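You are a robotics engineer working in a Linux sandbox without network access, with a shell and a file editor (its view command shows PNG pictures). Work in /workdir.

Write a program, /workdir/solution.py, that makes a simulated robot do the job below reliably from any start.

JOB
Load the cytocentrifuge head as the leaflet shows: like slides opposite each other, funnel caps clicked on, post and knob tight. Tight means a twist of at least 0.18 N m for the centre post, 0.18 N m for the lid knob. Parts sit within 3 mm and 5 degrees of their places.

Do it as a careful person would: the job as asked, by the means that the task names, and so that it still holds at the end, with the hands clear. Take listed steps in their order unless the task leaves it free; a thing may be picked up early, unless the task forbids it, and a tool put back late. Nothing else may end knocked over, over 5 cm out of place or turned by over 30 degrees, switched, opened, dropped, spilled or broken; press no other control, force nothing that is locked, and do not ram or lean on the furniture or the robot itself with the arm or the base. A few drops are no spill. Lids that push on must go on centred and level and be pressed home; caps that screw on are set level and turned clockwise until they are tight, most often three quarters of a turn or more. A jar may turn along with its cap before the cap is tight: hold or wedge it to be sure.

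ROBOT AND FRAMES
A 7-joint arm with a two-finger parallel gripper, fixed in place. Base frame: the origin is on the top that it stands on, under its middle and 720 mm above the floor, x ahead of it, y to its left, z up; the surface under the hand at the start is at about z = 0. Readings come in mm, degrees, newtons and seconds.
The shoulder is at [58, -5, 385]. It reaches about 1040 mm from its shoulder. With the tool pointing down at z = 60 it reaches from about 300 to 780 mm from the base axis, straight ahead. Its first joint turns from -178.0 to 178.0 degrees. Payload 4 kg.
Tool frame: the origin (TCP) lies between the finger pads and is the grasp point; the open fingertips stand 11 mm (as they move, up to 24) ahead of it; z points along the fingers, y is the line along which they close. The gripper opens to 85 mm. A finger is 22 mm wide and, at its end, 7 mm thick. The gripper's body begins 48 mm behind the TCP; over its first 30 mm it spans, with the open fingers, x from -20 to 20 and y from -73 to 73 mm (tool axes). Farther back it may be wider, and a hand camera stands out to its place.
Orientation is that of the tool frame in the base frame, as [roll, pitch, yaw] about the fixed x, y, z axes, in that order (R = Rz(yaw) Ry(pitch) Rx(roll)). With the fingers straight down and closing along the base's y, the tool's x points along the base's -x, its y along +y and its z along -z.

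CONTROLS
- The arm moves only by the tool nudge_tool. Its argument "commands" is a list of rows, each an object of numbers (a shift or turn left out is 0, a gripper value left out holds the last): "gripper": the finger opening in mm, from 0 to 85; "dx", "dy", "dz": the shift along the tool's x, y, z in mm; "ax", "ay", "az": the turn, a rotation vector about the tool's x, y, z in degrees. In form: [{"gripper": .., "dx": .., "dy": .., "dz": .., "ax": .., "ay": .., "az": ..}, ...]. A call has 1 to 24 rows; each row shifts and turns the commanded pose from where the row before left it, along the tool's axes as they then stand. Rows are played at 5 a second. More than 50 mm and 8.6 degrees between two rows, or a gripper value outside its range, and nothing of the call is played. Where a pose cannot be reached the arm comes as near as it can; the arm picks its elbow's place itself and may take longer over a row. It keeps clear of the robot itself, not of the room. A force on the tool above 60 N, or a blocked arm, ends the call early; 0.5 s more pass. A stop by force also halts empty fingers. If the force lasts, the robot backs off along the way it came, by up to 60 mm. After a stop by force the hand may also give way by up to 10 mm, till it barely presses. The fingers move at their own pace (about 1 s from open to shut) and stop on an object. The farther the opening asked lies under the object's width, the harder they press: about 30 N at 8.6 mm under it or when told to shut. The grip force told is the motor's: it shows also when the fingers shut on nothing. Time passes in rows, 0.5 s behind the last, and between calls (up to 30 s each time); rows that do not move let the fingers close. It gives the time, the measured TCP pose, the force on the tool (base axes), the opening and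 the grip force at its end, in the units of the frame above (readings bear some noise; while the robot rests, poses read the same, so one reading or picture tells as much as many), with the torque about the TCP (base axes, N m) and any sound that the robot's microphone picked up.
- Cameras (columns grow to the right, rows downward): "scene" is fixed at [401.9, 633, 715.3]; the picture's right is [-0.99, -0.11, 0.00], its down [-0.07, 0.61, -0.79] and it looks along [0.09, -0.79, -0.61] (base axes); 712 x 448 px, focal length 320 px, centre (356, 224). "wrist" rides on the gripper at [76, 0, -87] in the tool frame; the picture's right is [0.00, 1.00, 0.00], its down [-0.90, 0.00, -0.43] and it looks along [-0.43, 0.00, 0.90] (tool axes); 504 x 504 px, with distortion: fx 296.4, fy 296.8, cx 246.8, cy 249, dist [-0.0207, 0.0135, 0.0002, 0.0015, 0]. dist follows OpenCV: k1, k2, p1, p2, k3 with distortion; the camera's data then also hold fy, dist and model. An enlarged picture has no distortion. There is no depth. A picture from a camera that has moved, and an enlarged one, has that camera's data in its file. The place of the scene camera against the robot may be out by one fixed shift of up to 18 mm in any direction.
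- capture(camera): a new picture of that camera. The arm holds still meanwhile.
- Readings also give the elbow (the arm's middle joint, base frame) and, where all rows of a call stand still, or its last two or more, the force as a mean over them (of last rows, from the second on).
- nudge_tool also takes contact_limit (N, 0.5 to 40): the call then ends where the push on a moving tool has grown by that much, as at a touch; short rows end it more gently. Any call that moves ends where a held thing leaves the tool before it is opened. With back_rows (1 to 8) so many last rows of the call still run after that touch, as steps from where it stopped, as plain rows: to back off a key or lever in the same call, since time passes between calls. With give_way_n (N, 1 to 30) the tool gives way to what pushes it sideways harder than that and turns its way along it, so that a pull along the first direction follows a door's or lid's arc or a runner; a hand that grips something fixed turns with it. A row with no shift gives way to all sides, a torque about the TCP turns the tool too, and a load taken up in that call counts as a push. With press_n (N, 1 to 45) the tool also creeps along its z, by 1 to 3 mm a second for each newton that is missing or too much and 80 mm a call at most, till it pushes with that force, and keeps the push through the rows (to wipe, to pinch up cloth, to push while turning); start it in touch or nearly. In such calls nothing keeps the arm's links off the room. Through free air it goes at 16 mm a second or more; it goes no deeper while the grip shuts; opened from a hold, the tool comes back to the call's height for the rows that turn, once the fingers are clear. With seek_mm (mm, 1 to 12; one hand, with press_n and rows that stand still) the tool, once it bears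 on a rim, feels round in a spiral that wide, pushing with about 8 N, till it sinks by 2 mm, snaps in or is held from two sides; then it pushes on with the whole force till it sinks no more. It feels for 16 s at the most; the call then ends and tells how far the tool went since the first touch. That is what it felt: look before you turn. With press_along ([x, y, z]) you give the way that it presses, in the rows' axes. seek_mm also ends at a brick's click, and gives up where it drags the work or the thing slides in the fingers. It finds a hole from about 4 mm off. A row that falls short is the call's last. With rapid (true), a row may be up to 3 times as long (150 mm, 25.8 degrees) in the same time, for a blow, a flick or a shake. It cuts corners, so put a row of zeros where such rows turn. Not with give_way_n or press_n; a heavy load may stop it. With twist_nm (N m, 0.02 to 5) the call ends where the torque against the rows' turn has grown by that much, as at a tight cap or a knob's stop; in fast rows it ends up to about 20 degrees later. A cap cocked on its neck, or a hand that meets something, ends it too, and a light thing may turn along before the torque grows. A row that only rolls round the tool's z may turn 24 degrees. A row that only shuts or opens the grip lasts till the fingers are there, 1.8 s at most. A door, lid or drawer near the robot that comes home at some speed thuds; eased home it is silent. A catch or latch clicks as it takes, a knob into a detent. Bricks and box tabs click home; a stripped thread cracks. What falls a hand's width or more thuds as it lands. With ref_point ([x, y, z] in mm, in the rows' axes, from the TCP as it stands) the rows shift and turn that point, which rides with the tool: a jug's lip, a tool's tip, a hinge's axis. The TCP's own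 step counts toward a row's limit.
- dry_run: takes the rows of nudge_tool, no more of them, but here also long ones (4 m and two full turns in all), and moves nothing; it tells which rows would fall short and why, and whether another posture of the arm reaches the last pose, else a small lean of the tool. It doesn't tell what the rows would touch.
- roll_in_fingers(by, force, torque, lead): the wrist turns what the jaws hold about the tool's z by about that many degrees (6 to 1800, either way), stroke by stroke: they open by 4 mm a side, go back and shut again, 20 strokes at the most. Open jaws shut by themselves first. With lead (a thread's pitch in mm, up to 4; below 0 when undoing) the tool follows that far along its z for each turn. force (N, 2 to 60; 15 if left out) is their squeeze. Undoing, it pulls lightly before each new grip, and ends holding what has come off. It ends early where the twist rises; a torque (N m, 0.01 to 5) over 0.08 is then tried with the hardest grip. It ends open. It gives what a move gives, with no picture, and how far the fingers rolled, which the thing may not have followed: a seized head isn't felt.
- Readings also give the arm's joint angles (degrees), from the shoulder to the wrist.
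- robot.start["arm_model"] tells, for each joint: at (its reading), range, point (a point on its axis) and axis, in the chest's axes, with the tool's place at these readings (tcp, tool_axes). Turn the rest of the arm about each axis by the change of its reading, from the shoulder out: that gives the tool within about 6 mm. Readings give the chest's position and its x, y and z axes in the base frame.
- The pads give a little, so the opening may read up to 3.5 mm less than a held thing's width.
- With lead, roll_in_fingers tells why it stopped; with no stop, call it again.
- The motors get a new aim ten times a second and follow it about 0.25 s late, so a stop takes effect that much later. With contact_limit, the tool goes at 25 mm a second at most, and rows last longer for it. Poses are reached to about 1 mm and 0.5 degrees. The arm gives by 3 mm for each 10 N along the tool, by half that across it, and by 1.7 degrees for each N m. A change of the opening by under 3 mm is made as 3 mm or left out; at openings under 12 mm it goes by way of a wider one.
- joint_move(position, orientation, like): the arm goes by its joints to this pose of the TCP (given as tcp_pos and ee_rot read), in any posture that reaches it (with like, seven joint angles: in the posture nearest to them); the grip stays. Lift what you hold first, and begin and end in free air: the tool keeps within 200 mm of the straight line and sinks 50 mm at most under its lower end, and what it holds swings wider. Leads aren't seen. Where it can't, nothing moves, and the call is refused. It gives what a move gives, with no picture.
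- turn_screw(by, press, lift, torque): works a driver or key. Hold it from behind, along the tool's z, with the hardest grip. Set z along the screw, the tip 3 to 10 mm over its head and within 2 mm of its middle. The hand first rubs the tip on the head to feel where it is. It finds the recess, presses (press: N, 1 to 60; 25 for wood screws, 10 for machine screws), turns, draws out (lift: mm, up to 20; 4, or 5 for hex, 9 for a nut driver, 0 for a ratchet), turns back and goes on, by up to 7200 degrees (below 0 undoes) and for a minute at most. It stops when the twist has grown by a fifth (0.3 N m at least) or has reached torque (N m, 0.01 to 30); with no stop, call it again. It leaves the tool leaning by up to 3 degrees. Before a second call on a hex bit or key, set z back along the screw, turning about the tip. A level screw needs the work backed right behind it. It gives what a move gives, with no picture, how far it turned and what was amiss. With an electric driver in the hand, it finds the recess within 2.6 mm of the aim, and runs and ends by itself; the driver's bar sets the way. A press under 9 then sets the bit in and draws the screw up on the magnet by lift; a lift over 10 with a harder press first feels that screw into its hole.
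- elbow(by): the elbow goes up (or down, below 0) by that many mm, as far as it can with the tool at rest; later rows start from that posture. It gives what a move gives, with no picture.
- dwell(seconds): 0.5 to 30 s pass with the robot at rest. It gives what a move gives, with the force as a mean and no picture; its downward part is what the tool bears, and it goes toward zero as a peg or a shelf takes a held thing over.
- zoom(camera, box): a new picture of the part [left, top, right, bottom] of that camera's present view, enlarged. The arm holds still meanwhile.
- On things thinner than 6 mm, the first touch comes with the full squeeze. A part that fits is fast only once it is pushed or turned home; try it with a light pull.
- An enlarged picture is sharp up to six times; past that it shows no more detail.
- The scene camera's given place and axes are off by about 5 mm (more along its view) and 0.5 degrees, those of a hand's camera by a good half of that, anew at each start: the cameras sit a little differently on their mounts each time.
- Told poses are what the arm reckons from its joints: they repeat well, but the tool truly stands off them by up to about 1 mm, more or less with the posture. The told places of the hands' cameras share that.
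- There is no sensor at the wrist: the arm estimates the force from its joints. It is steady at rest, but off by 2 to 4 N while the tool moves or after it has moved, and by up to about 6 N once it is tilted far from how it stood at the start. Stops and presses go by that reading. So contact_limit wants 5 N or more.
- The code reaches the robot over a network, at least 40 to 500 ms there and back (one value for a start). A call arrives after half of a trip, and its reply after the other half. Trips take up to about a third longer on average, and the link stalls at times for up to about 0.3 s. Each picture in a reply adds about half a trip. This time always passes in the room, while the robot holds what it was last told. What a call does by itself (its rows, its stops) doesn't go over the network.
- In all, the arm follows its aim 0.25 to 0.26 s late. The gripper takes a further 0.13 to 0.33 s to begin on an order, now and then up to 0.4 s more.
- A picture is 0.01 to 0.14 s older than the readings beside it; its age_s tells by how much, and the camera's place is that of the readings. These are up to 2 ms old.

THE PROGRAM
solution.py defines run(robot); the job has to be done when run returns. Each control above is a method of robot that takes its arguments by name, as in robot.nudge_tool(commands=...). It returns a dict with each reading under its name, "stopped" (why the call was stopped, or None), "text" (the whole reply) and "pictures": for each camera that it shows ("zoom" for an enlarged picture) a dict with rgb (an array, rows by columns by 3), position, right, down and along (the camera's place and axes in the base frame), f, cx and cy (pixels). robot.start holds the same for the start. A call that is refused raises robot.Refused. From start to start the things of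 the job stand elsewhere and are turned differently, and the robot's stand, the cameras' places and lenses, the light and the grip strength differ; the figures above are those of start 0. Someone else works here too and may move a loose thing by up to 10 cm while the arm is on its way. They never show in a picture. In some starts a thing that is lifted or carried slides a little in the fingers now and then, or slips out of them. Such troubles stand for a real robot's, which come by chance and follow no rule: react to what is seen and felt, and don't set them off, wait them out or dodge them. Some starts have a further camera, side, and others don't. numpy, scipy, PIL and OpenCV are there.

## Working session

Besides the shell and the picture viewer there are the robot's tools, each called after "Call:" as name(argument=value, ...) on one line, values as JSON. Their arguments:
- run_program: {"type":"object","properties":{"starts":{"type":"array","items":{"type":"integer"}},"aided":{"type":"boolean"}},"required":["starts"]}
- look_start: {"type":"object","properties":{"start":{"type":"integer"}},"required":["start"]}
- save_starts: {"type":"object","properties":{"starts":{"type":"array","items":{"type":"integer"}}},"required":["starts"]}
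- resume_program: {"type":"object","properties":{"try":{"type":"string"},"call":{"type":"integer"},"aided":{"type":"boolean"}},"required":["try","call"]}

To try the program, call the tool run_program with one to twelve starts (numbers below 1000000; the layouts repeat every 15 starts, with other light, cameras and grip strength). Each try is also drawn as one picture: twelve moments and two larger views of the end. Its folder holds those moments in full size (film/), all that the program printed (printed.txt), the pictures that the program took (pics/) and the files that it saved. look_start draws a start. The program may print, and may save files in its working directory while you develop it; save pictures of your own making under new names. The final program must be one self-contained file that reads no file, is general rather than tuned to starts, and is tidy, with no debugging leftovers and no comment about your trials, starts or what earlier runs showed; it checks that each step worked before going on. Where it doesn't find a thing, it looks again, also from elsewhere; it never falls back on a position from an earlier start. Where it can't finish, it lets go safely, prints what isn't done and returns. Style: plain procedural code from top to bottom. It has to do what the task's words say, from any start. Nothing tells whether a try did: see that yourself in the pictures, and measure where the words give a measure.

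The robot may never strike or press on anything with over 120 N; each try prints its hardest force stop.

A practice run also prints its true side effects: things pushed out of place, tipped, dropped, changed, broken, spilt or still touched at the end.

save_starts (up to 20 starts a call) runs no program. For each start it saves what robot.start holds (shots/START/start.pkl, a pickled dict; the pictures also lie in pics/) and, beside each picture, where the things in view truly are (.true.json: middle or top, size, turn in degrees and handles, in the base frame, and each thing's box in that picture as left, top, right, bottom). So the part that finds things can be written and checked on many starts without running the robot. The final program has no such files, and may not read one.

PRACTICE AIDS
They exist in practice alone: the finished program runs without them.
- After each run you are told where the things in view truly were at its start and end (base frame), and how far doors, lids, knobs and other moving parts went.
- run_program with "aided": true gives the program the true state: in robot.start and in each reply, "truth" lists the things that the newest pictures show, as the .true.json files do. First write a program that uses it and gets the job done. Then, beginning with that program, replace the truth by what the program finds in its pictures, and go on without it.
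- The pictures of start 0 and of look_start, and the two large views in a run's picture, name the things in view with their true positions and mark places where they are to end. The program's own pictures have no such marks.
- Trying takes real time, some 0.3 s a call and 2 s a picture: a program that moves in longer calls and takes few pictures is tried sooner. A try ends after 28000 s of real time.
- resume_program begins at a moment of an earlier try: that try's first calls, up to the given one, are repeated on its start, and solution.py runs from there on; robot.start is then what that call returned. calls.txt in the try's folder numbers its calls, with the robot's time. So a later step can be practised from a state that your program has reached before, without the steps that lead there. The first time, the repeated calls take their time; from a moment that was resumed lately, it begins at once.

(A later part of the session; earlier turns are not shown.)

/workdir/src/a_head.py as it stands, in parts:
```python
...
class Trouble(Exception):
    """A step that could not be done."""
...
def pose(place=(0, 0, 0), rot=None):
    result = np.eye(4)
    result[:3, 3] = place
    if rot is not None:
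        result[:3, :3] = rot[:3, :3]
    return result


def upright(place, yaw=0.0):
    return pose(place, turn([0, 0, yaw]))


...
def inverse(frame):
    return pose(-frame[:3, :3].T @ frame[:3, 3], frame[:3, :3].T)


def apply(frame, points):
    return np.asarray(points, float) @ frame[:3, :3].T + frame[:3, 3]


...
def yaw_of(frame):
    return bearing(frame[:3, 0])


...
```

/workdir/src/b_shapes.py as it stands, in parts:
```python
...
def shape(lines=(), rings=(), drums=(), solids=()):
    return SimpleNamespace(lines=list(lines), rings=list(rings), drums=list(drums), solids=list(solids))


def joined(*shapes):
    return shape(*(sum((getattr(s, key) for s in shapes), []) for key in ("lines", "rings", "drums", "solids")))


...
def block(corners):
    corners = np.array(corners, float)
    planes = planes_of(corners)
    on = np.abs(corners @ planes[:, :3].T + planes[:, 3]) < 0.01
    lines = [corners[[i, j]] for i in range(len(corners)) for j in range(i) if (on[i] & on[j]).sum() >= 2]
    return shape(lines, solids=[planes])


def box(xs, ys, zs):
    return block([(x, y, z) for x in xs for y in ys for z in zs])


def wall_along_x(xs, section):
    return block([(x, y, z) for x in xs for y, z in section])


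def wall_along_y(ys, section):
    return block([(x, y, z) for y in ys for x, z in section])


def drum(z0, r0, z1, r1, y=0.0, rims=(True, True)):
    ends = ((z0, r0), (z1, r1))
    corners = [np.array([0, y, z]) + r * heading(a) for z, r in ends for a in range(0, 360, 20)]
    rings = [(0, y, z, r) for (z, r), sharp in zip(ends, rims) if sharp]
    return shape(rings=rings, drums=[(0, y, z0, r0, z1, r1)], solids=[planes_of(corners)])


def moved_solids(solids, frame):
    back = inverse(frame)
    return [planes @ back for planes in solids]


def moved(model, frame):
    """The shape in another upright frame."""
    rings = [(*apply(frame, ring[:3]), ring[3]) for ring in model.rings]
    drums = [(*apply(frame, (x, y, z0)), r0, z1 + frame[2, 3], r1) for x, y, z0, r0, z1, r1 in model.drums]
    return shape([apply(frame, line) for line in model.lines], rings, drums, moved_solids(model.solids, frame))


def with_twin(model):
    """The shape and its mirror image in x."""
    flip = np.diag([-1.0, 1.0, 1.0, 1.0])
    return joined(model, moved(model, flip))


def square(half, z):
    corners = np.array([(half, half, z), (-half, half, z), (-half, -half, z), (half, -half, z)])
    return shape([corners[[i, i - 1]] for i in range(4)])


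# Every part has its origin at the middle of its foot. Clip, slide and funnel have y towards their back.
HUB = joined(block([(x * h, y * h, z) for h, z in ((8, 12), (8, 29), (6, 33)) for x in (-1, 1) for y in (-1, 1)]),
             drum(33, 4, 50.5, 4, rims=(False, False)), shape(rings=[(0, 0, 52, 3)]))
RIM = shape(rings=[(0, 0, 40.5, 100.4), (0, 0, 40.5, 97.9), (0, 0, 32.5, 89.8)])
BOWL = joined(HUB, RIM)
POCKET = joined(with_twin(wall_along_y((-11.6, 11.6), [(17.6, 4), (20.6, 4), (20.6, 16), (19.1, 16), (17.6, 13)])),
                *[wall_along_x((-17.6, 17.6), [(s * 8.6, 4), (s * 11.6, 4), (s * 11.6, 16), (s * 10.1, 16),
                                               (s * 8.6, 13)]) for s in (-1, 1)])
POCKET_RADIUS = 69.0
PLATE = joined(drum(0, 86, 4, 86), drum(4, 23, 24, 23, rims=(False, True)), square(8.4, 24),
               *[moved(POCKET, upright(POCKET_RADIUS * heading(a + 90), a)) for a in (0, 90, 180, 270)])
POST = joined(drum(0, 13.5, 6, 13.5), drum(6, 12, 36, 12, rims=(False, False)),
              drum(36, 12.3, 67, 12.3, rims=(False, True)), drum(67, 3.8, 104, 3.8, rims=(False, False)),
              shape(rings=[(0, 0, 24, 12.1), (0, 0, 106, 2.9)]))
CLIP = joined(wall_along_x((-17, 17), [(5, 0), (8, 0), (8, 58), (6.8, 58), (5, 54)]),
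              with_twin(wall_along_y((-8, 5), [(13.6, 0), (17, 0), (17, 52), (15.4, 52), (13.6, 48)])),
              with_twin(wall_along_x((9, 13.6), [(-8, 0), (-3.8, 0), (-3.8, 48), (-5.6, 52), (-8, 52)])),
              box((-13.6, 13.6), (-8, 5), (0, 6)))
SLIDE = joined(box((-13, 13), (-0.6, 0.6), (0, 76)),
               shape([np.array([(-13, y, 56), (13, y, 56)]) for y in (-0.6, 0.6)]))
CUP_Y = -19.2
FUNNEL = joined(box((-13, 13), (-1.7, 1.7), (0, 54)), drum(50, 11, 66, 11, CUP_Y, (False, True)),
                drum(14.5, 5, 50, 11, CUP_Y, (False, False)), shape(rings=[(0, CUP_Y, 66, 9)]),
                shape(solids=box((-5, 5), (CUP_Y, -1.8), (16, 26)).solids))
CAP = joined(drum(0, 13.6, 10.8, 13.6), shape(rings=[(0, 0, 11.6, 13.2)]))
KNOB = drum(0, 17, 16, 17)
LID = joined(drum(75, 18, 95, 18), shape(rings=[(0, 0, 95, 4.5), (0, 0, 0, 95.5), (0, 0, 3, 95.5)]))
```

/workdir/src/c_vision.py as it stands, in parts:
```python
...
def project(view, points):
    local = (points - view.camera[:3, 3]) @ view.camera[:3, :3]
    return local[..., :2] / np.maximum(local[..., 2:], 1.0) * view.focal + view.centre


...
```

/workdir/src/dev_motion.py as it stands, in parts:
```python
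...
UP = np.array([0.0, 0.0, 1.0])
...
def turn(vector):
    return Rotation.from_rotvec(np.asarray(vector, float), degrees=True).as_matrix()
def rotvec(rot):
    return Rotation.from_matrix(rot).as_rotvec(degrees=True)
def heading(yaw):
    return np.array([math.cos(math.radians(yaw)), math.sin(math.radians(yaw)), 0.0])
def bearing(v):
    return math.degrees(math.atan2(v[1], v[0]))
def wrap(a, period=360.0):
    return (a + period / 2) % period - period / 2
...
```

```bash
cd /workdir; python3 - <<'E'
s=open('src/b_shapes.py').read()
i=s.index('# Every part has its origin')
s=s[:i]+'''# Every part has its origin at the middle of its foot. Clip, slide and funnel have y towards their back.
HUB = joined(block([(x * h, y * h, z) for h, z in ((8, 12), (8, 29), (6, 33)) for x in (-1, 1) for y in (-1, 1)]),
             drum(33, 4, 50.5, 4, rims=(False, False)), shape(rings=[(0, 0, 52, 3)]))
RIM = shape(rings=[(0, 0, 40.5, 100.4), (0, 0, 40.5, 97.9), (0, 0, 32.5, 89.8)])
BOWL = joined(HUB, RIM)
POCKET = joined(with_twin(wall_along_y((-11.4, 11.4), [(17.4, 0), (20.4, 0), (20.4, 12), (18.9, 12), (17.4, 9.5)])),
                *[wall_along_x((-17.4, 17.4), [(s * 8.4, 0), (s * 11.4, 0), (s * 11.4, 12), (s * 9.9, 12), (s * 8.4, 9.5)])
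                  for s in (-1, 1)])
POCKETS = [upright(70 * heading(a + 90) + 6 * UP, a) for a in (0, 90, 180, 270)]
PLATE = joined(drum(0, 86, 6, 86, rims=(False, True)), drum(6, 23.7, 24, 23.7, rims=(False, True)), square(8.3, 24),
               *[moved(POCKET, seat) for seat in POCKETS])
POST = joined(drum(0, 13.9, 6, 13.9), drum(6, 11.9, 36, 11.9, rims=(False, False)),
              drum(38, 12.8, 62, 12.8, rims=(False, False)), drum(62, 11.8, 69, 11.8, rims=(False, True)),
              drum(69, 3.85, 103.5, 3.85, rims=(False, False)), shape(rings=[(0, 0, 25, 12), (0, 0, 105.3, 3)]))
CLIP = joined(wall_along_x((-17, 17), [(5, 0), (8, 0), (8, 58), (6.8, 58), (5, 54)]),
              with_twin(wall_along_y((-8, 5), [(13.6, 0), (17, 0), (17, 52), (15.4, 52), (13.6, 48)])),
              with_twin(wall_along_x((9, 13.6), [(-8, 0), (-3.7, 0), (-3.7, 48), (-5.6, 52), (-8, 52)])),
              box((-13.6, 13.6), (-8, 5), (0, 6)))
SLIDE = joined(box((-13, 13), (-0.6, 0.6), (0, 76)),
               shape([np.array([(-13, y, 56), (13, y, 56)]) for y in (-0.6, 0.6)]))
CUP_Y = -19.1
FUNNEL = joined(box((-13, 13), (-1.7, 1.7), (0, 54)), drum(50, 11, 66, 11, CUP_Y, (False, True)),
                drum(14.5, 5.1, 50, 11, CUP_Y, (False, False)), shape(rings=[(0, CUP_Y, 66, 8.9)]),
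                shape(solids=box((-5, 5), (CUP_Y, -1.8), (16, 26)).solids))
CAP = joined(drum(0, 13.8, 10.5, 13.8, rims=(True, False)), shape(rings=[(0, 0, 11.6, 13.4)]))
KNOB = joined(drum(5.5, 17, 20.5, 17, rims=(True, False)), shape(rings=[(0, 0, 21.7, 16.7)]))
LID = joined(drum(77, 19, 95, 19), shape(rings=[(0, 0, 95, 4.7), (0, 0, 8.4, 95.9), (0, 0, 5, 95.9)]))
PEDESTAL = box((-150, 130), (-135, 215), (75, 106)).solids + moved(drum(0, 55, 400, 55), pose((60, 0, 0))).solids


def fingertip(opening):
    """How far the fingertips stand ahead of the TCP."""
    return 24 - 13 * (min(opening, 85) / 85) ** 2.4


def hand_shape(opening):
    tip, gap = fingertip(opening), opening / 2
    pad = box((gap, gap + 7), (-11, 11), (tip - 38, tip))
    link = block([(x, y, z) for y in (-15, 15)
                  for x, z in ((gap + 7, tip - 13), (gap + 17, tip - 18), (gap + 2, tip - 40), (60 + gap / 3, -48), (12, -60))])
    fingers = moved(with_twin(joined(pad, link)), upright((0, 0, 0), 90))
    return joined(fingers, box((-20, 20), (-70, 70), (-78, -48)), box((-66, 40), (-40, 40), (-150, -78)),
                  box((77, 108), (-18, 18), (-125, -82)))


'''
open('src/b_shapes.py','w').write(s)
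E
cat > src/d_motion.py <<'E'
# ---------------------------------------------------------------- moving the arm
# arm.tool is the measured pose of the tool and arm.aim the pose last commanded. While the fingers
# hold a part, arm.part is its kind and arm.hold its pose in the tool frame.

SHOULDER = np.array([60.0, 0.0, 385.0])
WRIST_TO_TCP = 310.0
REACH = (256.0, 724.0)
CLEAR_HEIGHT = 165.0
ROW_KEYS = ("dx", "dy", "dz", "ax", "ay", "az")
FINGERS_DOWN = np.diag([1.0, -1.0, -1.0])

arm = SimpleNamespace()


def hand(yaw, lean=0.0):
    """The tool pointing down with its camera towards yaw, the fingertips leaning towards that side."""
    return turn([0, 0, yaw]) @ FINGERS_DOWN @ turn([0, lean, 0])


def yaw_and_lean(tool):
    """Splits the tool's orientation into a yaw and a lean (a rotation vector in the tool's axes)."""
    axis = np.cross(-UP, tool[:3, 2])
    size = np.linalg.norm(axis)
    level = turn(-axis / max(size, 1e-9) * math.degrees(math.atan2(size, -tool[2, 2]))) @ tool[:3, :3]
    return yaw_of(level), rotvec(level.T @ tool[:3, :3])


def azimuth(frame):
    return bearing(frame[:3, 3] - SHOULDER)


def stretch(tool):
    return np.linalg.norm(tool[:3, 3] - WRIST_TO_TCP * tool[:3, 2] - SHOULDER)


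def in_reach(tool):
    return REACH[0] <= stretch(tool) <= REACH[1]


def leaned_into_reach(tool):
    axis = np.cross(heading(azimuth(tool)), UP)
    for _ in range(100):
        if in_reach(tool):
            break
        tool = pose(tool[:3, 3], turn(axis * (0.5 if stretch(tool) > REACH[1] else -0.5)) @ tool[:3, :3])
    return tool


def note(reply):
    arm.tool = pose(reply["tcp_pos"], Rotation.from_euler("xyz", reply["ee_rot"], degrees=True).as_matrix())
    arm.roll = reply["joint angles"][6]
    arm.force = np.array(reply["ft_force"])
    arm.opening = reply["opening"]
    return reply


def play(rows, **options):
    """Plays rows in as many calls as they need; tells why they stopped, if they did."""
    for first in range(0, len(rows), 24):
        stopped = note(arm.robot.nudge_tool(commands=rows[first:first + 24], **options))["stopped"]
        if stopped:
            arm.aim, arm.aim_known = arm.tool, False
            return stopped
    return None


def rows_through(poses, step):
    rows, last = [], arm.aim
    for goal in poses:
        shift, spin = goal[:3, 3] - last[:3, 3], rotvec(inverse(last) @ goal)
        count = max(1, math.ceil(max(np.linalg.norm(shift) / step, np.linalg.norm(spin) / 8.3)))
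        for i in range(count):
            local = (last[:3, :3] @ turn(spin * i / count)).T @ shift
            rows.append(dict(zip(ROW_KEYS, (np.concatenate([local, spin]) / count).tolist())))
        last = goal
    return rows


def move(*poses, step=45, opening=None, **options):
    """Goes through poses in free air and comes to rest; tells why it stopped, if it did."""
    rows = rows_through(poses, step) + [{"dz": 0.0}] * 2
    if opening is not None:
        rows[0]["gripper"] = float(opening)
    stopped = play(rows, **options)
    if stopped:
        return stopped
    error = inverse(poses[-1]) @ arm.tool
    if np.linalg.norm(error[:3, 3]) > 5 or np.linalg.norm(rotvec(error)) > 3:
        arm.aim, arm.aim_known = arm.tool, False
        return "fell short"
    trust = 0.4 if arm.aim_known else 1.0
    arm.aim, arm.aim_known = poses[-1] @ pose(error[:3, 3] * trust, turn(rotvec(error) * trust)), True
    return None


def set_fingers(opening):
    play([{"gripper": float(opening)}, {"dz": 0.0}, {"dz": 0.0}])


def route(goal, way):
    """Poses that lead up, across and down to a goal. The hand turns the way that its last joint allows."""
    (yaw0, lean0), (yaw1, lean1) = yaw_and_lean(arm.aim), yaw_and_lean(goal)
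    roll0 = arm.roll + wrap(yaw0 - azimuth(arm.aim) - arm.roll)
    roll1 = wrap(yaw1 - azimuth(goal))
    if way:
        roll1 -= math.copysign(360, roll1)
    yaw0, yaw1 = azimuth(arm.aim) + roll0, azimuth(goal) + roll1
    below = 25 if arm.part is None else np.linalg.norm(arm.hold[:3, 3]) + 5
    start, end = arm.aim[:3, 3].copy(), goal[:3, 3].copy()
    start[2] = end[2] = max(start[2], end[2], CLEAR_HEIGHT + below)
    count = math.ceil(max(np.linalg.norm(end - start) / 45, (abs(yaw1 - yaw0) + np.linalg.norm(lean1 - lean0)) / 8, 1))
    return [leaned_into_reach(pose(start + (end - start) * u, hand(yaw0 + (yaw1 - yaw0) * u) @ turn(lean0 + (lean1 - lean0) * u)))
            for u in np.linspace(0, 1, count + 1)] + [goal]


def travel(goal, opening=None):
    for way in (0, 0, 1):
        stopped = move(*route(goal, way), opening=opening)
        if not stopped:
            return
    raise Trouble(f"the arm did not get to {goal[:3, 3].round()}: {stopped}")


# ---------------------------------------------------------------- the hand camera

def camera_pose(picture):
    axes = np.column_stack([picture["right"], picture["down"], picture["along"]])
    return pose(picture["position"], Rotation.from_matrix(axes).as_matrix())


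def begin(robot):
    arm.robot, arm.part, arm.hold = robot, None, None
    note(robot.start)
    arm.aim, arm.aim_known = arm.tool, True
    picture = robot.start["pictures"]["wrist"]
    arm.mount = inverse(arm.tool) @ camera_pose(picture)
    arm.mount_error = np.eye(4)
    arm.lens = SimpleNamespace(focal=picture["f"], centre=np.array([picture["cx"], picture["cy"]]),
                               size=np.array(picture["rgb"].shape[1::-1]))


def enlarge(left, top, side):
    """A view of a square part of the hand camera's picture."""
    picture = arm.robot.zoom(camera="wrist", box=[left, top, left + side, top + side])["pictures"]["zoom"]
    told = camera_pose(picture)
    solids = hand_shape(arm.opening).solids
    if arm.part is not None:
        solids = solids + moved_solids(arm.part.model.solids, arm.hold)
    return SimpleNamespace(image=picture["rgb"].astype(np.float32), told=told, camera=told @ arm.mount_error,
                           focal=picture["f"], centre=np.array([picture["cx"], picture["cy"]]) - 0.5,
                           solids=moved_solids(solids, arm.tool), fields={})


def look(model, frame, margin):
    """A view that just holds a shape at a pose, with a margin round it."""
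    points = [point for line in model.lines for point in line]
    points += [np.array(ring[:3]) + ring[3] * heading(a) for ring in model.rings for a in range(0, 360, 30)]
    whole = SimpleNamespace(camera=arm.tool @ arm.mount @ arm.mount_error, **vars(arm.lens))
    pixels = project(whole, apply(frame, points)).clip(0, whole.size)
    border = margin * whole.focal / np.linalg.norm(whole.camera[:3, 3] - apply(frame, np.mean(points, 0)))
    side = int(np.clip(np.ptp(pixels, axis=0).max() + 2 * border, whole.size.min() / 5, whole.size.min() - 8))
    left, top = ((pixels.min(0) + pixels.max(0) - side) / 2).clip(0, whole.size - side)
    return enlarge(int(left), int(top), side)


def camera_over(point, yaw, distance, slant=0.0):
    """The tool pose that puts the camera at a distance over a point, slanting towards the side of yaw."""
    eye = point + distance * (UP * math.cos(math.radians(slant)) + heading(yaw) * math.sin(math.radians(slant)))
    rot = hand(yaw)
    for _ in range(3):
        rot = leaned_into_reach(pose(eye - rot @ arm.mount[:3, 3], rot))[:3, :3]
    return leaned_into_reach(pose(eye - rot @ arm.mount[:3, 3], rot))


SURVEY = ([(660, a, 22) for a in (-32, 0, 32)] + [(430, a, 0) for a in (50, 0, -50)]
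          + [(330, a, -20) for a in (-45, 5, 55)])


def survey():
    """Views of the whole work space from above."""
    views = []
    side = int(0.6 * arm.lens.size.min())
    for radius, bearing_from_base, lean in SURVEY:
        place = SHOULDER * (1, 1, 0) + radius * heading(bearing_from_base) + 335 * UP
        travel(leaned_into_reach(pose(place, hand(bearing_from_base, lean))), opening=85)
        views += [enlarge(left, 0, side) for left in (0, int(arm.lens.size[0]) - side)]
    return views


E
cat > build.sh <<'E'
#!/bin/bash
# build.sh [dev files...] : concatenates the sources into solution.py
cd /workdir; cat src/[a-h]_*.py "$@" > solution.py; python3 -m py_compile solution.py && wc -l solution.py
E
chmod +x build.sh; mv src/dev_motion.py old_dev_motion.py
cat > x1.py <<'E'
import pickle
def pack(v): return dict(vars(v),image=v.image.astype(np.uint8),fields={})
def run(robot):
    begin(robot)
    T=robot.start['truth']
    views=survey()
    out=dict(survey=[pack(v) for v in views],truth=T)
    bowl=upright(np.array(T[0]['centre'])*[1,1,0],T[0]['yaw'])
    cal=[]
    for yaw,dist,slant in ((0,300,15),(-130,170,25),(-45,170,5),(45,170,30),(130,170,15)):
        travel(camera_over(bowl[:3,3]+30*UP,yaw+azimuth(bowl),dist,slant))
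        cal.append(pack(look(BOWL if dist>200 else HUB,bowl,10)))
    out['cal']=cal
    pickle.dump(out,open('data.pkl','wb'))
E
./build.sh x1.py
```

```text
579 solution.py
```

Call:
run_program(starts=[4,6,11,14,8,12], aided=true)

```text
start 4: the program ran to its end; ended at 57 s after 38 calls; force stops 0; side effects: none; picture: runs/008_start4/film.png
truly, at the start (base frame, mm): rotor bowl middle [450.0, -27.0, 26.0], turned 40.0 degrees; carrier plate middle [580.0, 177.0, 16.0], turned 45.0 degrees; slide clip middle [672.0, 0.0, 33.0], turned 45.0 degrees; cell slide middle [628.0, 44.0, 42.0], turned 45.0 degrees; sample funnel middle [288.0, -411.0, 37.0], turned 44.0 degrees; slide clip middle [721.0, 49.0, 33.0], turned 45.0 degrees; cell slide middle [727.0, 143.0, 42.0], turned 45.0 degrees; sample funnel middle [338.0, -362.0, 37.0], turned 44.0 degrees; slide clip middle [771.0, 99.0, 33.0], turned 45.0 degrees; cell slide middle [677.0, 93.0, 42.0], turned 45.0 degrees; sample funnel middle [388.0, -313.0, 37.0], turned 44.0 degrees; slide clip middle [820.0, 148.0, 33.0], turned 45.0 degrees; cell slide middle [776.0, 192.0, 42.0], turned 45.0 degrees; sample funnel middle [438.0, -264.0, 37.0], turned 44.0 degrees; rotor lid middle [205.0, -234.0, 52.0], turned 44.0 degrees; funnel cap middle [386.0, -197.0, 10.0], turned 44.0 degrees
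truly, at the end (base frame, mm): rotor bowl middle [450.0, -27.0, 26.0], turned 40.0 degrees; carrier plate middle [580.0, 177.0, 16.0], turned 45.0 degrees; slide clip middle [672.0, 0.0, 33.0], turned 45.0 degrees; cell slide middle [628.0, 44.0, 42.0], turned 45.0 degrees; sample funnel middle [288.0, -411.0, 37.0], turned 44.0 degrees; slide clip middle [721.0, 49.0, 33.0], turned 45.0 degrees; cell slide middle [727.0, 143.0, 42.0], turned 45.0 degrees; sample funnel middle [338.0, -362.0, 37.0], turned 44.0 degrees; slide clip middle [771.0, 99.0, 33.0], turned 45.0 degrees; cell slide middle [677.0, 93.0, 42.0], turned 45.0 degrees; sample funnel middle [388.0, -313.0, 37.0], turned 44.0 degrees; slide clip middle [820.0, 148.0, 33.0], turned 45.0 degrees; cell slide middle [776.0, 192.0, 42.0], turned 45.0 degrees; sample funnel middle [438.0, -264.0, 37.0], turned 44.0 degrees; rotor lid middle [205.0, -234.0, 52.0], turned 44.0 degrees; funnel cap middle [386.0, -197.0, 10.0], turned 44.0 degrees

start 6: the program ran to its end; ended at 63 s after 38 calls; force stops 0; side effects: none; picture: runs/008_start6/film.png
truly, at the start (base frame, mm): rotor bowl middle [501.0, -57.0, 26.0], turned 135.0 degrees; carrier plate middle [282.0, 56.0, 16.0], turned 133.0 degrees; slide clip middle [462.0, 142.0, 33.0], turned 133.0 degrees; cell slide middle [416.0, 100.0, 42.0], turned 133.0 degrees; sample funnel middle [879.0, -301.0, 37.0], turned 128.0 degrees; slide clip middle [414.0, 193.0, 33.0], turned 133.0 degrees; cell slide middle [321.0, 202.0, 42.0], turned 133.0 degrees; sample funnel middle [836.0, -247.0, 37.0], turned 128.0 degrees; slide clip middle [366.0, 244.0, 33.0], turned 133.0 degrees; cell slide middle [369.0, 151.0,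 42.0], turned 133.0 degrees; sample funnel middle [792.0, -192.0, 37.0], turned 128.0 degrees; slide clip middle [319.0, 295.0, 33.0], turned 133.0 degrees; cell slide middle [273.0, 253.0, 42.0], turned 133.0 degrees; sample funnel middle [749.0, -137.0, 37.0], turned 128.0 degrees; rotor lid middle [694.0, -365.0, 52.0], turned 128.0 degrees; funnel cap middle [676.0, -182.0, 10.0], turned 128.0 degrees
truly, at the end (base frame, mm): rotor bowl middle [501.0, -57.0, 26.0], turned 135.0 degrees; carrier plate middle [282.0, 56.0, 16.0], turned 133.0 degrees; slide clip middle [462.0, 142.0, 33.0], turned 133.0 degrees; cell slide middle [416.0, 100.0, 42.0], turned 133.0 degrees; sample funnel middle [879.0, -301.0, 37.0], turned 128.0 degrees; slide clip middle [414.0, 193.0, 33.0], turned 133.0 degrees; cell slide middle [321.0, 202.0, 42.0], turned 133.0 degrees; sample funnel middle [836.0, -247.0, 37.0], turned 128.0 degrees; slide clip middle [366.0, 244.0, 33.0], turned 133.0 degrees; cell slide middle [369.0, 151.0, 42.0], turned 133.0 degrees; sample funnel middle [792.0, -192.0, 37.0], turned 128.0 degrees; slide clip middle [319.0, 295.0, 33.0], turned 133.0 degrees; cell slide middle [273.0, 253.0, 42.0], turned 133.0 degrees; sample funnel middle [749.0, -137.0, 37.0], turned 128.0 degrees; rotor lid middle [694.0, -365.0, 52.0], turned 128.0 degrees; funnel cap middle [676.0, -182.0, 10.0], turned 128.0 degrees

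start 11: the program ran to its end; ended at 57 s after 38 calls; force stops 0; side effects: none; picture: runs/008_start11/film.png
truly, at the start (base frame, mm): rotor bowl middle [559.0, -7.0, 26.0], turned 135.0 degrees; carrier plate middle [361.0, 118.0, 16.0], turned 138.0 degrees; slide clip middle [533.0, 219.0, 33.0], turned 138.0 degrees; sample funnel middle [958.0, -182.0, 37.0], turned 142.0 degrees; slide clip middle [481.0, 266.0, 33.0], turned 138.0 degrees; cell slide middle [387.0, 267.0, 42.0], turned 138.0 degrees; sample funnel middle [902.0, -140.0, 37.0], turned 142.0 degrees; slide clip middle [429.0, 313.0, 33.0], turned 138.0 degrees; sample funnel middle [847.0, -97.0, 37.0], turned 142.0 degrees; slide clip middle [377.0, 360.0, 33.0], turned 138.0 degrees; cell slide middle [335.0, 313.0, 42.0], turned 138.0 degrees; sample funnel middle [791.0, -54.0, 37.0], turned 142.0 degrees; rotor lid middle [794.0, -289.0, 52.0], turned 142.0 degrees; funnel cap middle [732.0, -115.0, 10.0], turned 142.0 degrees; funnel cap middle [697.0, -160.0, 10.0], turned 142.0 degrees; funnel cap middle [662.0, -206.0, 10.0], turned 142.0 degrees
truly, at the end (base frame, mm): rotor bowl middle [642.0, 47.0, 26.0], turned 134.0 degrees; carrier plate middle [361.0, 118.0, 16.0], turned 138.0 degrees; slide clip middle [533.0, 219.0, 33.0], turned 138.0 degrees; sample funnel middle [958.0, -182.0, 37.0], turned 142.0 degrees; slide clip middle [481.0, 266.0, 33.0], turned 138.0 degrees; cell slide middle [387.0, 267.0, 42.0], turned 138.0 degrees; sample funnel middle [902.0, -140.0, 37.0], turned 142.0 degrees; slide clip middle [429.0, 313.0, 33.0], turned 138.0 degrees; sample funnel middle [847.0, -97.0, 37.0], turned 142.0 degrees; slide clip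 middle [377.0, 360.0, 33.0], turned 138.0 degrees; cell slide middle [335.0, 313.0, 42.0], turned 138.0 degrees; sample funnel middle [791.0, -54.0, 37.0], turned 142.0 degrees; rotor lid middle [794.0, -289.0, 52.0], turned 142.0 degrees; funnel cap middle [732.0, -115.0, 10.0], turned 142.0 degrees; funnel cap middle [697.0, -160.0, 10.0], turned 142.0 degrees; funnel cap middle [662.0, -206.0, 10.0], turned 142.0 degrees

start 14: the program ran to its end; ended at 60 s after 38 calls; force stops 0; side effects: none; picture: runs/008_start14/film.png
truly, at the start (base frame, mm): rotor bowl middle [523.0, -51.0, 26.0], turned 132.0 degrees; carrier plate middle [316.0, 92.0, 16.0], turned 133.0 degrees; slide clip middle [496.0, 177.0, 33.0], turned 133.0 degrees; cell slide middle [450.0, 135.0, 42.0], turned 133.0 degrees; sample funnel middle [905.0, -230.0, 37.0], turned 134.0 degrees; slide clip middle [448.0, 228.0, 33.0], turned 133.0 degrees; cell slide middle [355.0, 238.0, 42.0], turned 133.0 degrees; sample funnel middle [857.0, -179.0, 37.0], turned 134.0 degrees; slide clip middle [401.0, 280.0, 33.0], turned 133.0 degrees; cell slide middle [403.0, 186.0, 42.0], turned 133.0 degrees; sample funnel middle [809.0, -129.0, 37.0], turned 134.0 degrees; slide clip middle [353.0, 331.0, 33.0], turned 133.0 degrees; cell slide middle [308.0, 289.0, 42.0], turned 133.0 degrees; sample funnel middle [761.0, -78.0, 37.0], turned 134.0 degrees; rotor lid middle [727.0, -310.0, 52.0], turned 134.0 degrees; funnel cap middle [693.0, -129.0, 10.0], turned 134.0 degrees
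truly, at the end (base frame, mm): rotor bowl middle [523.0, -51.0, 26.0], turned 132.0 degrees; carrier plate middle [316.0, 92.0, 16.0], turned 133.0 degrees; slide clip middle [496.0, 177.0, 33.0], turned 133.0 degrees; cell slide middle [450.0, 135.0, 42.0], turned 133.0 degrees; sample funnel middle [905.0, -230.0, 37.0], turned 134.0 degrees; slide clip middle [448.0, 228.0, 33.0], turned 133.0 degrees; cell slide middle [355.0, 238.0, 42.0], turned 133.0 degrees; sample funnel middle [857.0, -179.0, 37.0], turned 134.0 degrees; slide clip middle [401.0, 280.0, 33.0], turned 133.0 degrees; cell slide middle [403.0, 186.0, 42.0], turned 133.0 degrees; sample funnel middle [809.0, -129.0, 37.0], turned 134.0 degrees; slide clip middle [353.0, 331.0, 33.0], turned 133.0 degrees; cell slide middle [308.0, 289.0, 42.0], turned 133.0 degrees; sample funnel middle [761.0, -78.0, 37.0], turned 134.0 degrees; rotor lid middle [727.0, -310.0, 52.0], turned 134.0 degrees; funnel cap middle [693.0, -129.0, 10.0], turned 134.0 degrees

start 8: the program ran to its end; ended at 70 s after 38 calls; force stops 0; side effects: none; picture: runs/008_start8/film.png
truly, at the start (base frame, mm): rotor bowl middle [547.0, -17.0, 26.0], turned 138.0 degrees; carrier plate middle [323.0, 93.0, 16.0], turned 136.0 degrees; slide clip middle [498.0, 189.0, 33.0], turned 136.0 degrees; cell slide middle [455.0, 144.0, 42.0], turned 136.0 degrees; sample funnel middle [906.0, -217.0, 37.0], turned 136.0 degrees; slide clip middle [448.0, 238.0, 33.0], turned 136.0 degrees; cell slide middle [354.0, 241.0, 42.0], turned 136.0 degrees; sample funnel middle [856.0, -169.0, 37.0], turned 136.0 degrees; slide clip middle [397.0, 286.0, 33.0], turned 136.0 degrees; cell slide middle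 [405.0, 193.0, 42.0], turned 136.0 degrees; sample funnel middle [806.0, -120.0, 37.0], turned 136.0 degrees; slide clip middle [347.0, 334.0, 33.0], turned 136.0 degrees; cell slide middle [304.0, 290.0, 42.0], turned 136.0 degrees; sample funnel middle [755.0, -71.0, 37.0], turned 136.0 degrees; rotor lid middle [731.0, -304.0, 52.0], turned 136.0 degrees; funnel cap middle [690.0, -125.0, 10.0], turned 136.0 degrees
truly, at the end (base frame, mm): rotor bowl middle [547.0, -17.0, 26.0], turned 138.0 degrees; carrier plate middle [323.0, 93.0, 16.0], turned 136.0 degrees; slide clip middle [498.0, 189.0, 33.0], turned 136.0 degrees; cell slide middle [455.0, 144.0, 42.0], turned 136.0 degrees; sample funnel middle [906.0, -217.0, 37.0], turned 136.0 degrees; slide clip middle [448.0, 238.0, 33.0], turned 136.0 degrees; cell slide middle [354.0, 241.0, 42.0], turned 136.0 degrees; sample funnel middle [856.0, -169.0, 37.0], turned 136.0 degrees; slide clip middle [397.0, 286.0, 33.0], turned 136.0 degrees; cell slide middle [405.0, 193.0, 42.0], turned 136.0 degrees; sample funnel middle [806.0, -120.0, 37.0], turned 136.0 degrees; slide clip middle [347.0, 334.0, 33.0], turned 136.0 degrees; cell slide middle [304.0, 290.0, 42.0], turned 136.0 degrees; sample funnel middle [755.0, -71.0, 37.0], turned 136.0 degrees; rotor lid middle [731.0, -304.0, 52.0], turned 136.0 degrees; funnel cap middle [690.0, -125.0, 10.0], turned 136.0 degrees

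start 12: the program ran to its end; ended at 66 s after 38 calls; force stops 0; side effects: none; picture: runs/008_start12/film.png
truly, at the start (base frame, mm): rotor bowl middle [523.0, -42.0, 26.0], turned 135.0 degrees; carrier plate middle [303.0, 92.0, 16.0], turned 129.0 degrees; slide clip middle [488.0, 164.0, 33.0], turned 129.0 degrees; cell slide middle [440.0, 125.0, 42.0], turned 129.0 degrees; sample funnel middle [899.0, -249.0, 37.0], turned 129.0 degrees; slide clip middle [445.0, 219.0, 33.0], turned 129.0 degrees; cell slide middle [353.0, 234.0, 42.0], turned 129.0 degrees; sample funnel middle [855.0, -194.0, 37.0], turned 129.0 degrees; slide clip middle [401.0, 273.0, 33.0], turned 129.0 degrees; cell slide middle [396.0, 180.0, 42.0], turned 129.0 degrees; sample funnel middle [811.0, -140.0, 37.0], turned 129.0 degrees; slide clip middle [357.0, 328.0, 33.0], turned 129.0 degrees; cell slide middle [309.0, 289.0, 42.0], turned 129.0 degrees; sample funnel middle [767.0, -85.0, 37.0], turned 129.0 degrees; rotor lid middle [715.0, -314.0, 52.0], turned 129.0 degrees; funnel cap middle [695.0, -131.0, 10.0], turned 129.0 degrees
truly, at the end (base frame, mm): rotor bowl middle [523.0, -42.0, 26.0], turned 135.0 degrees; carrier plate middle [303.0, 92.0, 16.0], turned 129.0 degrees; slide clip middle [488.0, 164.0, 33.0], turned 129.0 degrees; cell slide middle [440.0, 125.0, 42.0], turned 129.0 degrees; sample funnel middle [899.0, -249.0, 37.0], turned 129.0 degrees; slide clip middle [445.0, 219.0, 33.0], turned 129.0 degrees; cell slide middle [353.0, 234.0, 42.0], turned 129.0 degrees; sample funnel middle [855.0, -194.0, 37.0], turned 129.0 degrees; slide clip middle [401.0, 273.0, 33.0], turned 129.0 degrees; cell slide middle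 [396.0, 180.0, 42.0], turned 129.0 degrees; sample funnel middle [811.0, -140.0, 37.0], turned 129.0 degrees; slide clip middle [357.0, 328.0, 33.0], turned 129.0 degrees; cell slide middle [309.0, 289.0, 42.0], turned 129.0 degrees; sample funnel middle [767.0, -85.0, 37.0], turned 129.0 degrees; rotor lid middle [715.0, -314.0, 52.0], turned 129.0 degrees; funnel cap middle [695.0, -131.0, 10.0], turned 129.0 degrees
```

```bash
cd /workdir && ls && cat build.sh && cat src/a_head.py src/b_shapes.py
```

```text
__pycache__
build.sh
devv.py
lib0.py
mont.py
old_dev_motion.py
pfit.py
pics
runs
shots
solution.py
src
start0
t1.py
t2.py
t3.py
tools.py
v
x1.py
#!/bin/bash
# build.sh [dev files...] : concatenates the sources into solution.py
cd /workdir; cat src/[a-h]_*.py "$@" > solution.py; python3 -m py_compile solution.py && wc -l solution.py
"""Loads the cytocentrifuge head in the leaflet's order: carrier plate, centre post, clips, slides,
funnels, caps, lid, knob.

Each part is found by matching an edge model to pictures of the hand camera, is measured again in
the fingers, and is lowered into its measured seat with a limit on the force. Lengths are in mm,
angles in degrees, and a pose is a 4 x 4 matrix.
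"""
import math
from types import SimpleNamespace

import cv2
import numpy as np
from scipy.ndimage import gaussian_filter1d
from scipy.optimize import least_squares
from scipy.spatial import ConvexHull
from scipy.spatial.transform import Rotation

UP = np.array([0.0, 0.0, 1.0])


class Trouble(Exception):
    """A step that could not be done."""


# ---------------------------------------------------------------- poses

def turn(vector):
    return Rotation.from_rotvec(np.asarray(vector, float), degrees=True).as_matrix()


def rotvec(rot):
    return Rotation.from_matrix(rot[:3, :3]).as_rotvec(degrees=True)


def pose(place=(0, 0, 0), rot=None):
    result = np.eye(4)
    result[:3, 3] = place
    if rot is not None:
        result[:3, :3] = rot[:3, :3]
    return result


def upright(place, yaw=0.0):
    return pose(place, turn([0, 0, yaw]))


def shifted(frame, by):
    return pose(frame[:3, 3] + by, frame)


def inverse(frame):
    return pose(-frame[:3, :3].T @ frame[:3, 3], frame[:3, :3].T)


def apply(frame, points):
    return np.asarray(points, float) @ frame[:3, :3].T + frame[:3, 3]


def heading(yaw):
    return np.array([math.cos(math.radians(yaw)), math.sin(math.radians(yaw)), 0.0])


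def bearing(vector):
    return math.degrees(math.atan2(vector[1], vector[0]))


def yaw_of(frame):
    return bearing(frame[:3, 0])


def tilt_of(frame):
    return math.degrees(math.acos(min(1.0, abs(frame[2, 2]))))


def wrap(angle, period=360.0):
    return (angle + period / 2) % period - period / 2


def apart(a, b):
    """Level distance between two poses."""
    return float(np.linalg.norm(a[:2, 3] - b[:2, 3]))


# ---------------------------------------------------------------- edge models
# A shape has straight edges, rings (x, y, z, radius), drums (x, y, z0, radius0, z1, radius1) whose
# outline depends on the view, and convex solids that hide what lies behind them.

def shape(lines=(), rings=(), drums=(), solids=()):
    return SimpleNamespace(lines=list(lines), rings=list(rings), drums=list(drums), solids=list(solids))


def joined(*shapes):
    return shape(*(sum((getattr(s, key) for s in shapes), []) for key in ("lines", "rings", "drums", "solids")))


def planes_of(corners):
    return np.unique(ConvexHull(corners).equations.round(5), axis=0)


def block(corners):
    corners = np.array(corners, float)
    planes = planes_of(corners)
    on = np.abs(corners @ planes[:, :3].T + planes[:, 3]) < 0.01
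    lines = [corners[[i, j]] for i in range(len(corners)) for j in range(i) if (on[i] & on[j]).sum() >= 2]
    return shape(lines, solids=[planes])


def box(xs, ys, zs):
    return block([(x, y, z) for x in xs for y in ys for z in zs])


def wall_along_x(xs, section):
    return block([(x, y, z) for x in xs for y, z in section])


def wall_along_y(ys, section):
    return block([(x, y, z) for y in ys for x, z in section])


def drum(z0, r0, z1, r1, y=0.0, rims=(True, True)):
    ends = ((z0, r0), (z1, r1))
    corners = [np.array([0, y, z]) + r * heading(a) for z, r in ends for a in range(0, 360, 20)]
    rings = [(0, y, z, r) for (z, r), sharp in zip(ends, rims) if sharp]
    return shape(rings=rings, drums=[(0, y, z0, r0, z1, r1)], solids=[planes_of(corners)])


def moved_solids(solids, frame):
    back = inverse(frame)
    return [planes @ back for planes in solids]


def moved(model, frame):
    """The shape in another upright frame."""
    rings = [(*apply(frame, ring[:3]), ring[3]) for ring in model.rings]
    drums = [(*apply(frame, (x, y, z0)), r0, z1 + frame[2, 3], r1) for x, y, z0, r0, z1, r1 in model.drums]
    return shape([apply(frame, line) for line in model.lines], rings, drums, moved_solids(model.solids, frame))


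def with_twin(model):
    """The shape and its mirror image in x."""
    flip = np.diag([-1.0, 1.0, 1.0, 1.0])
    return joined(model, moved(model, flip))


def square(half, z):
    corners = np.array([(half, half, z), (-half, half, z), (-half, -half, z), (half, -half, z)])
    return shape([corners[[i, i - 1]] for i in range(4)])


# Every part has its origin at the middle of its foot. Clip, slide and funnel have y towards their back.
HUB = joined(block([(x * h, y * h, z) for h, z in ((8, 12), (8, 29), (6, 33)) for x in (-1, 1) for y in (-1, 1)]),
             drum(33, 4, 50.5, 4, rims=(False, False)), shape(rings=[(0, 0, 52, 3)]))
RIM = shape(rings=[(0, 0, 40.5, 100.4), (0, 0, 40.5, 97.9), (0, 0, 32.5, 89.8)])
BOWL = joined(HUB, RIM)
POCKET = joined(with_twin(wall_along_y((-11.4, 11.4), [(17.4, 0), (20.4, 0), (20.4, 12), (18.9, 12), (17.4, 9.5)])),
                *[wall_along_x((-17.4, 17.4), [(s * 8.4, 0), (s * 11.4, 0), (s * 11.4, 12), (s * 9.9, 12), (s * 8.4, 9.5)])
                  for s in (-1, 1)])
POCKETS = [upright(70 * heading(a + 90) + 6 * UP, a) for a in (0, 90, 180, 270)]
PLATE = joined(drum(0, 86, 6, 86, rims=(False, True)), drum(6, 23.7, 24, 23.7, rims=(False, True)), square(8.3, 24),
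               *[moved(POCKET, seat) for seat in POCKETS])
POST = joined(drum(0, 13.9, 6, 13.9), drum(6, 11.9, 36, 11.9, rims=(False, False)),
              drum(38, 12.8, 62, 12.8, rims=(False, False)), drum(62, 11.8, 69, 11.8, rims=(False, True)),
              drum(69, 3.85, 103.5, 3.85, rims=(False, False)), shape(rings=[(0, 0, 25, 12), (0, 0, 105.3, 3)]))
CLIP = joined(wall_along_x((-17, 17), [(5, 0), (8, 0), (8, 58), (6.8, 58), (5, 54)]),
              with_twin(wall_along_y((-8, 5), [(13.6, 0), (17, 0), (17, 52), (15.4, 52), (13.6, 48)])),
              with_twin(wall_along_x((9, 13.6), [(-8, 0), (-3.7, 0), (-3.7, 48), (-5.6, 52), (-8, 52)])),
              box((-13.6, 13.6), (-8, 5), (0, 6)))
SLIDE = joined(box((-13, 13), (-0.6, 0.6), (0, 76)),
               shape([np.array([(-13, y, 56), (13, y, 56)]) for y in (-0.6, 0.6)]))
CUP_Y = -19.1
FUNNEL = joined(box((-13, 13), (-1.7, 1.7), (0, 54)), drum(50, 11, 66, 11, CUP_Y, (False, True)),
                drum(14.5, 5.1, 50, 11, CUP_Y, (False, False)), shape(rings=[(0, CUP_Y, 66, 8.9)]),
                shape(solids=box((-5, 5), (CUP_Y, -1.8), (16, 26)).solids))
CAP = joined(drum(0, 13.8, 10.5, 13.8, rims=(True, False)), shape(rings=[(0, 0, 11.6, 13.4)]))
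KNOB = joined(drum(5.5, 17, 20.5, 17, rims=(True, False)), shape(rings=[(0, 0, 21.7, 16.7)]))
LID = joined(drum(77, 19, 95, 19), shape(rings=[(0, 0, 95, 4.7), (0, 0, 8.4, 95.9), (0, 0, 5, 95.9)]))
PEDESTAL = box((-150, 130), (-135, 215), (75, 106)).solids + moved(drum(0, 55, 400, 55), pose((60, 0, 0))).solids


def fingertip(opening):
    """How far the fingertips stand ahead of the TCP."""
    return 24 - 13 * (min(opening, 85) / 85) ** 2.4


def hand_shape(opening):
    tip, gap = fingertip(opening), opening / 2
    pad = box((gap, gap + 7), (-11, 11), (tip - 38, tip))
    link = block([(x, y, z) for y in (-15, 15)
                  for x, z in ((gap + 7, tip - 13), (gap + 17, tip - 18), (gap + 2, tip - 40), (60 + gap / 3, -48), (12, -60))])
    fingers = moved(with_twin(joined(pad, link)), upright((0, 0, 0), 90))
    return joined(fingers, box((-20, 20), (-70, 70), (-78, -48)), box((-66, 40), (-40, 40), (-150, -78)),
                  box((77, 108), (-18, 18), (-125, -82)))
```

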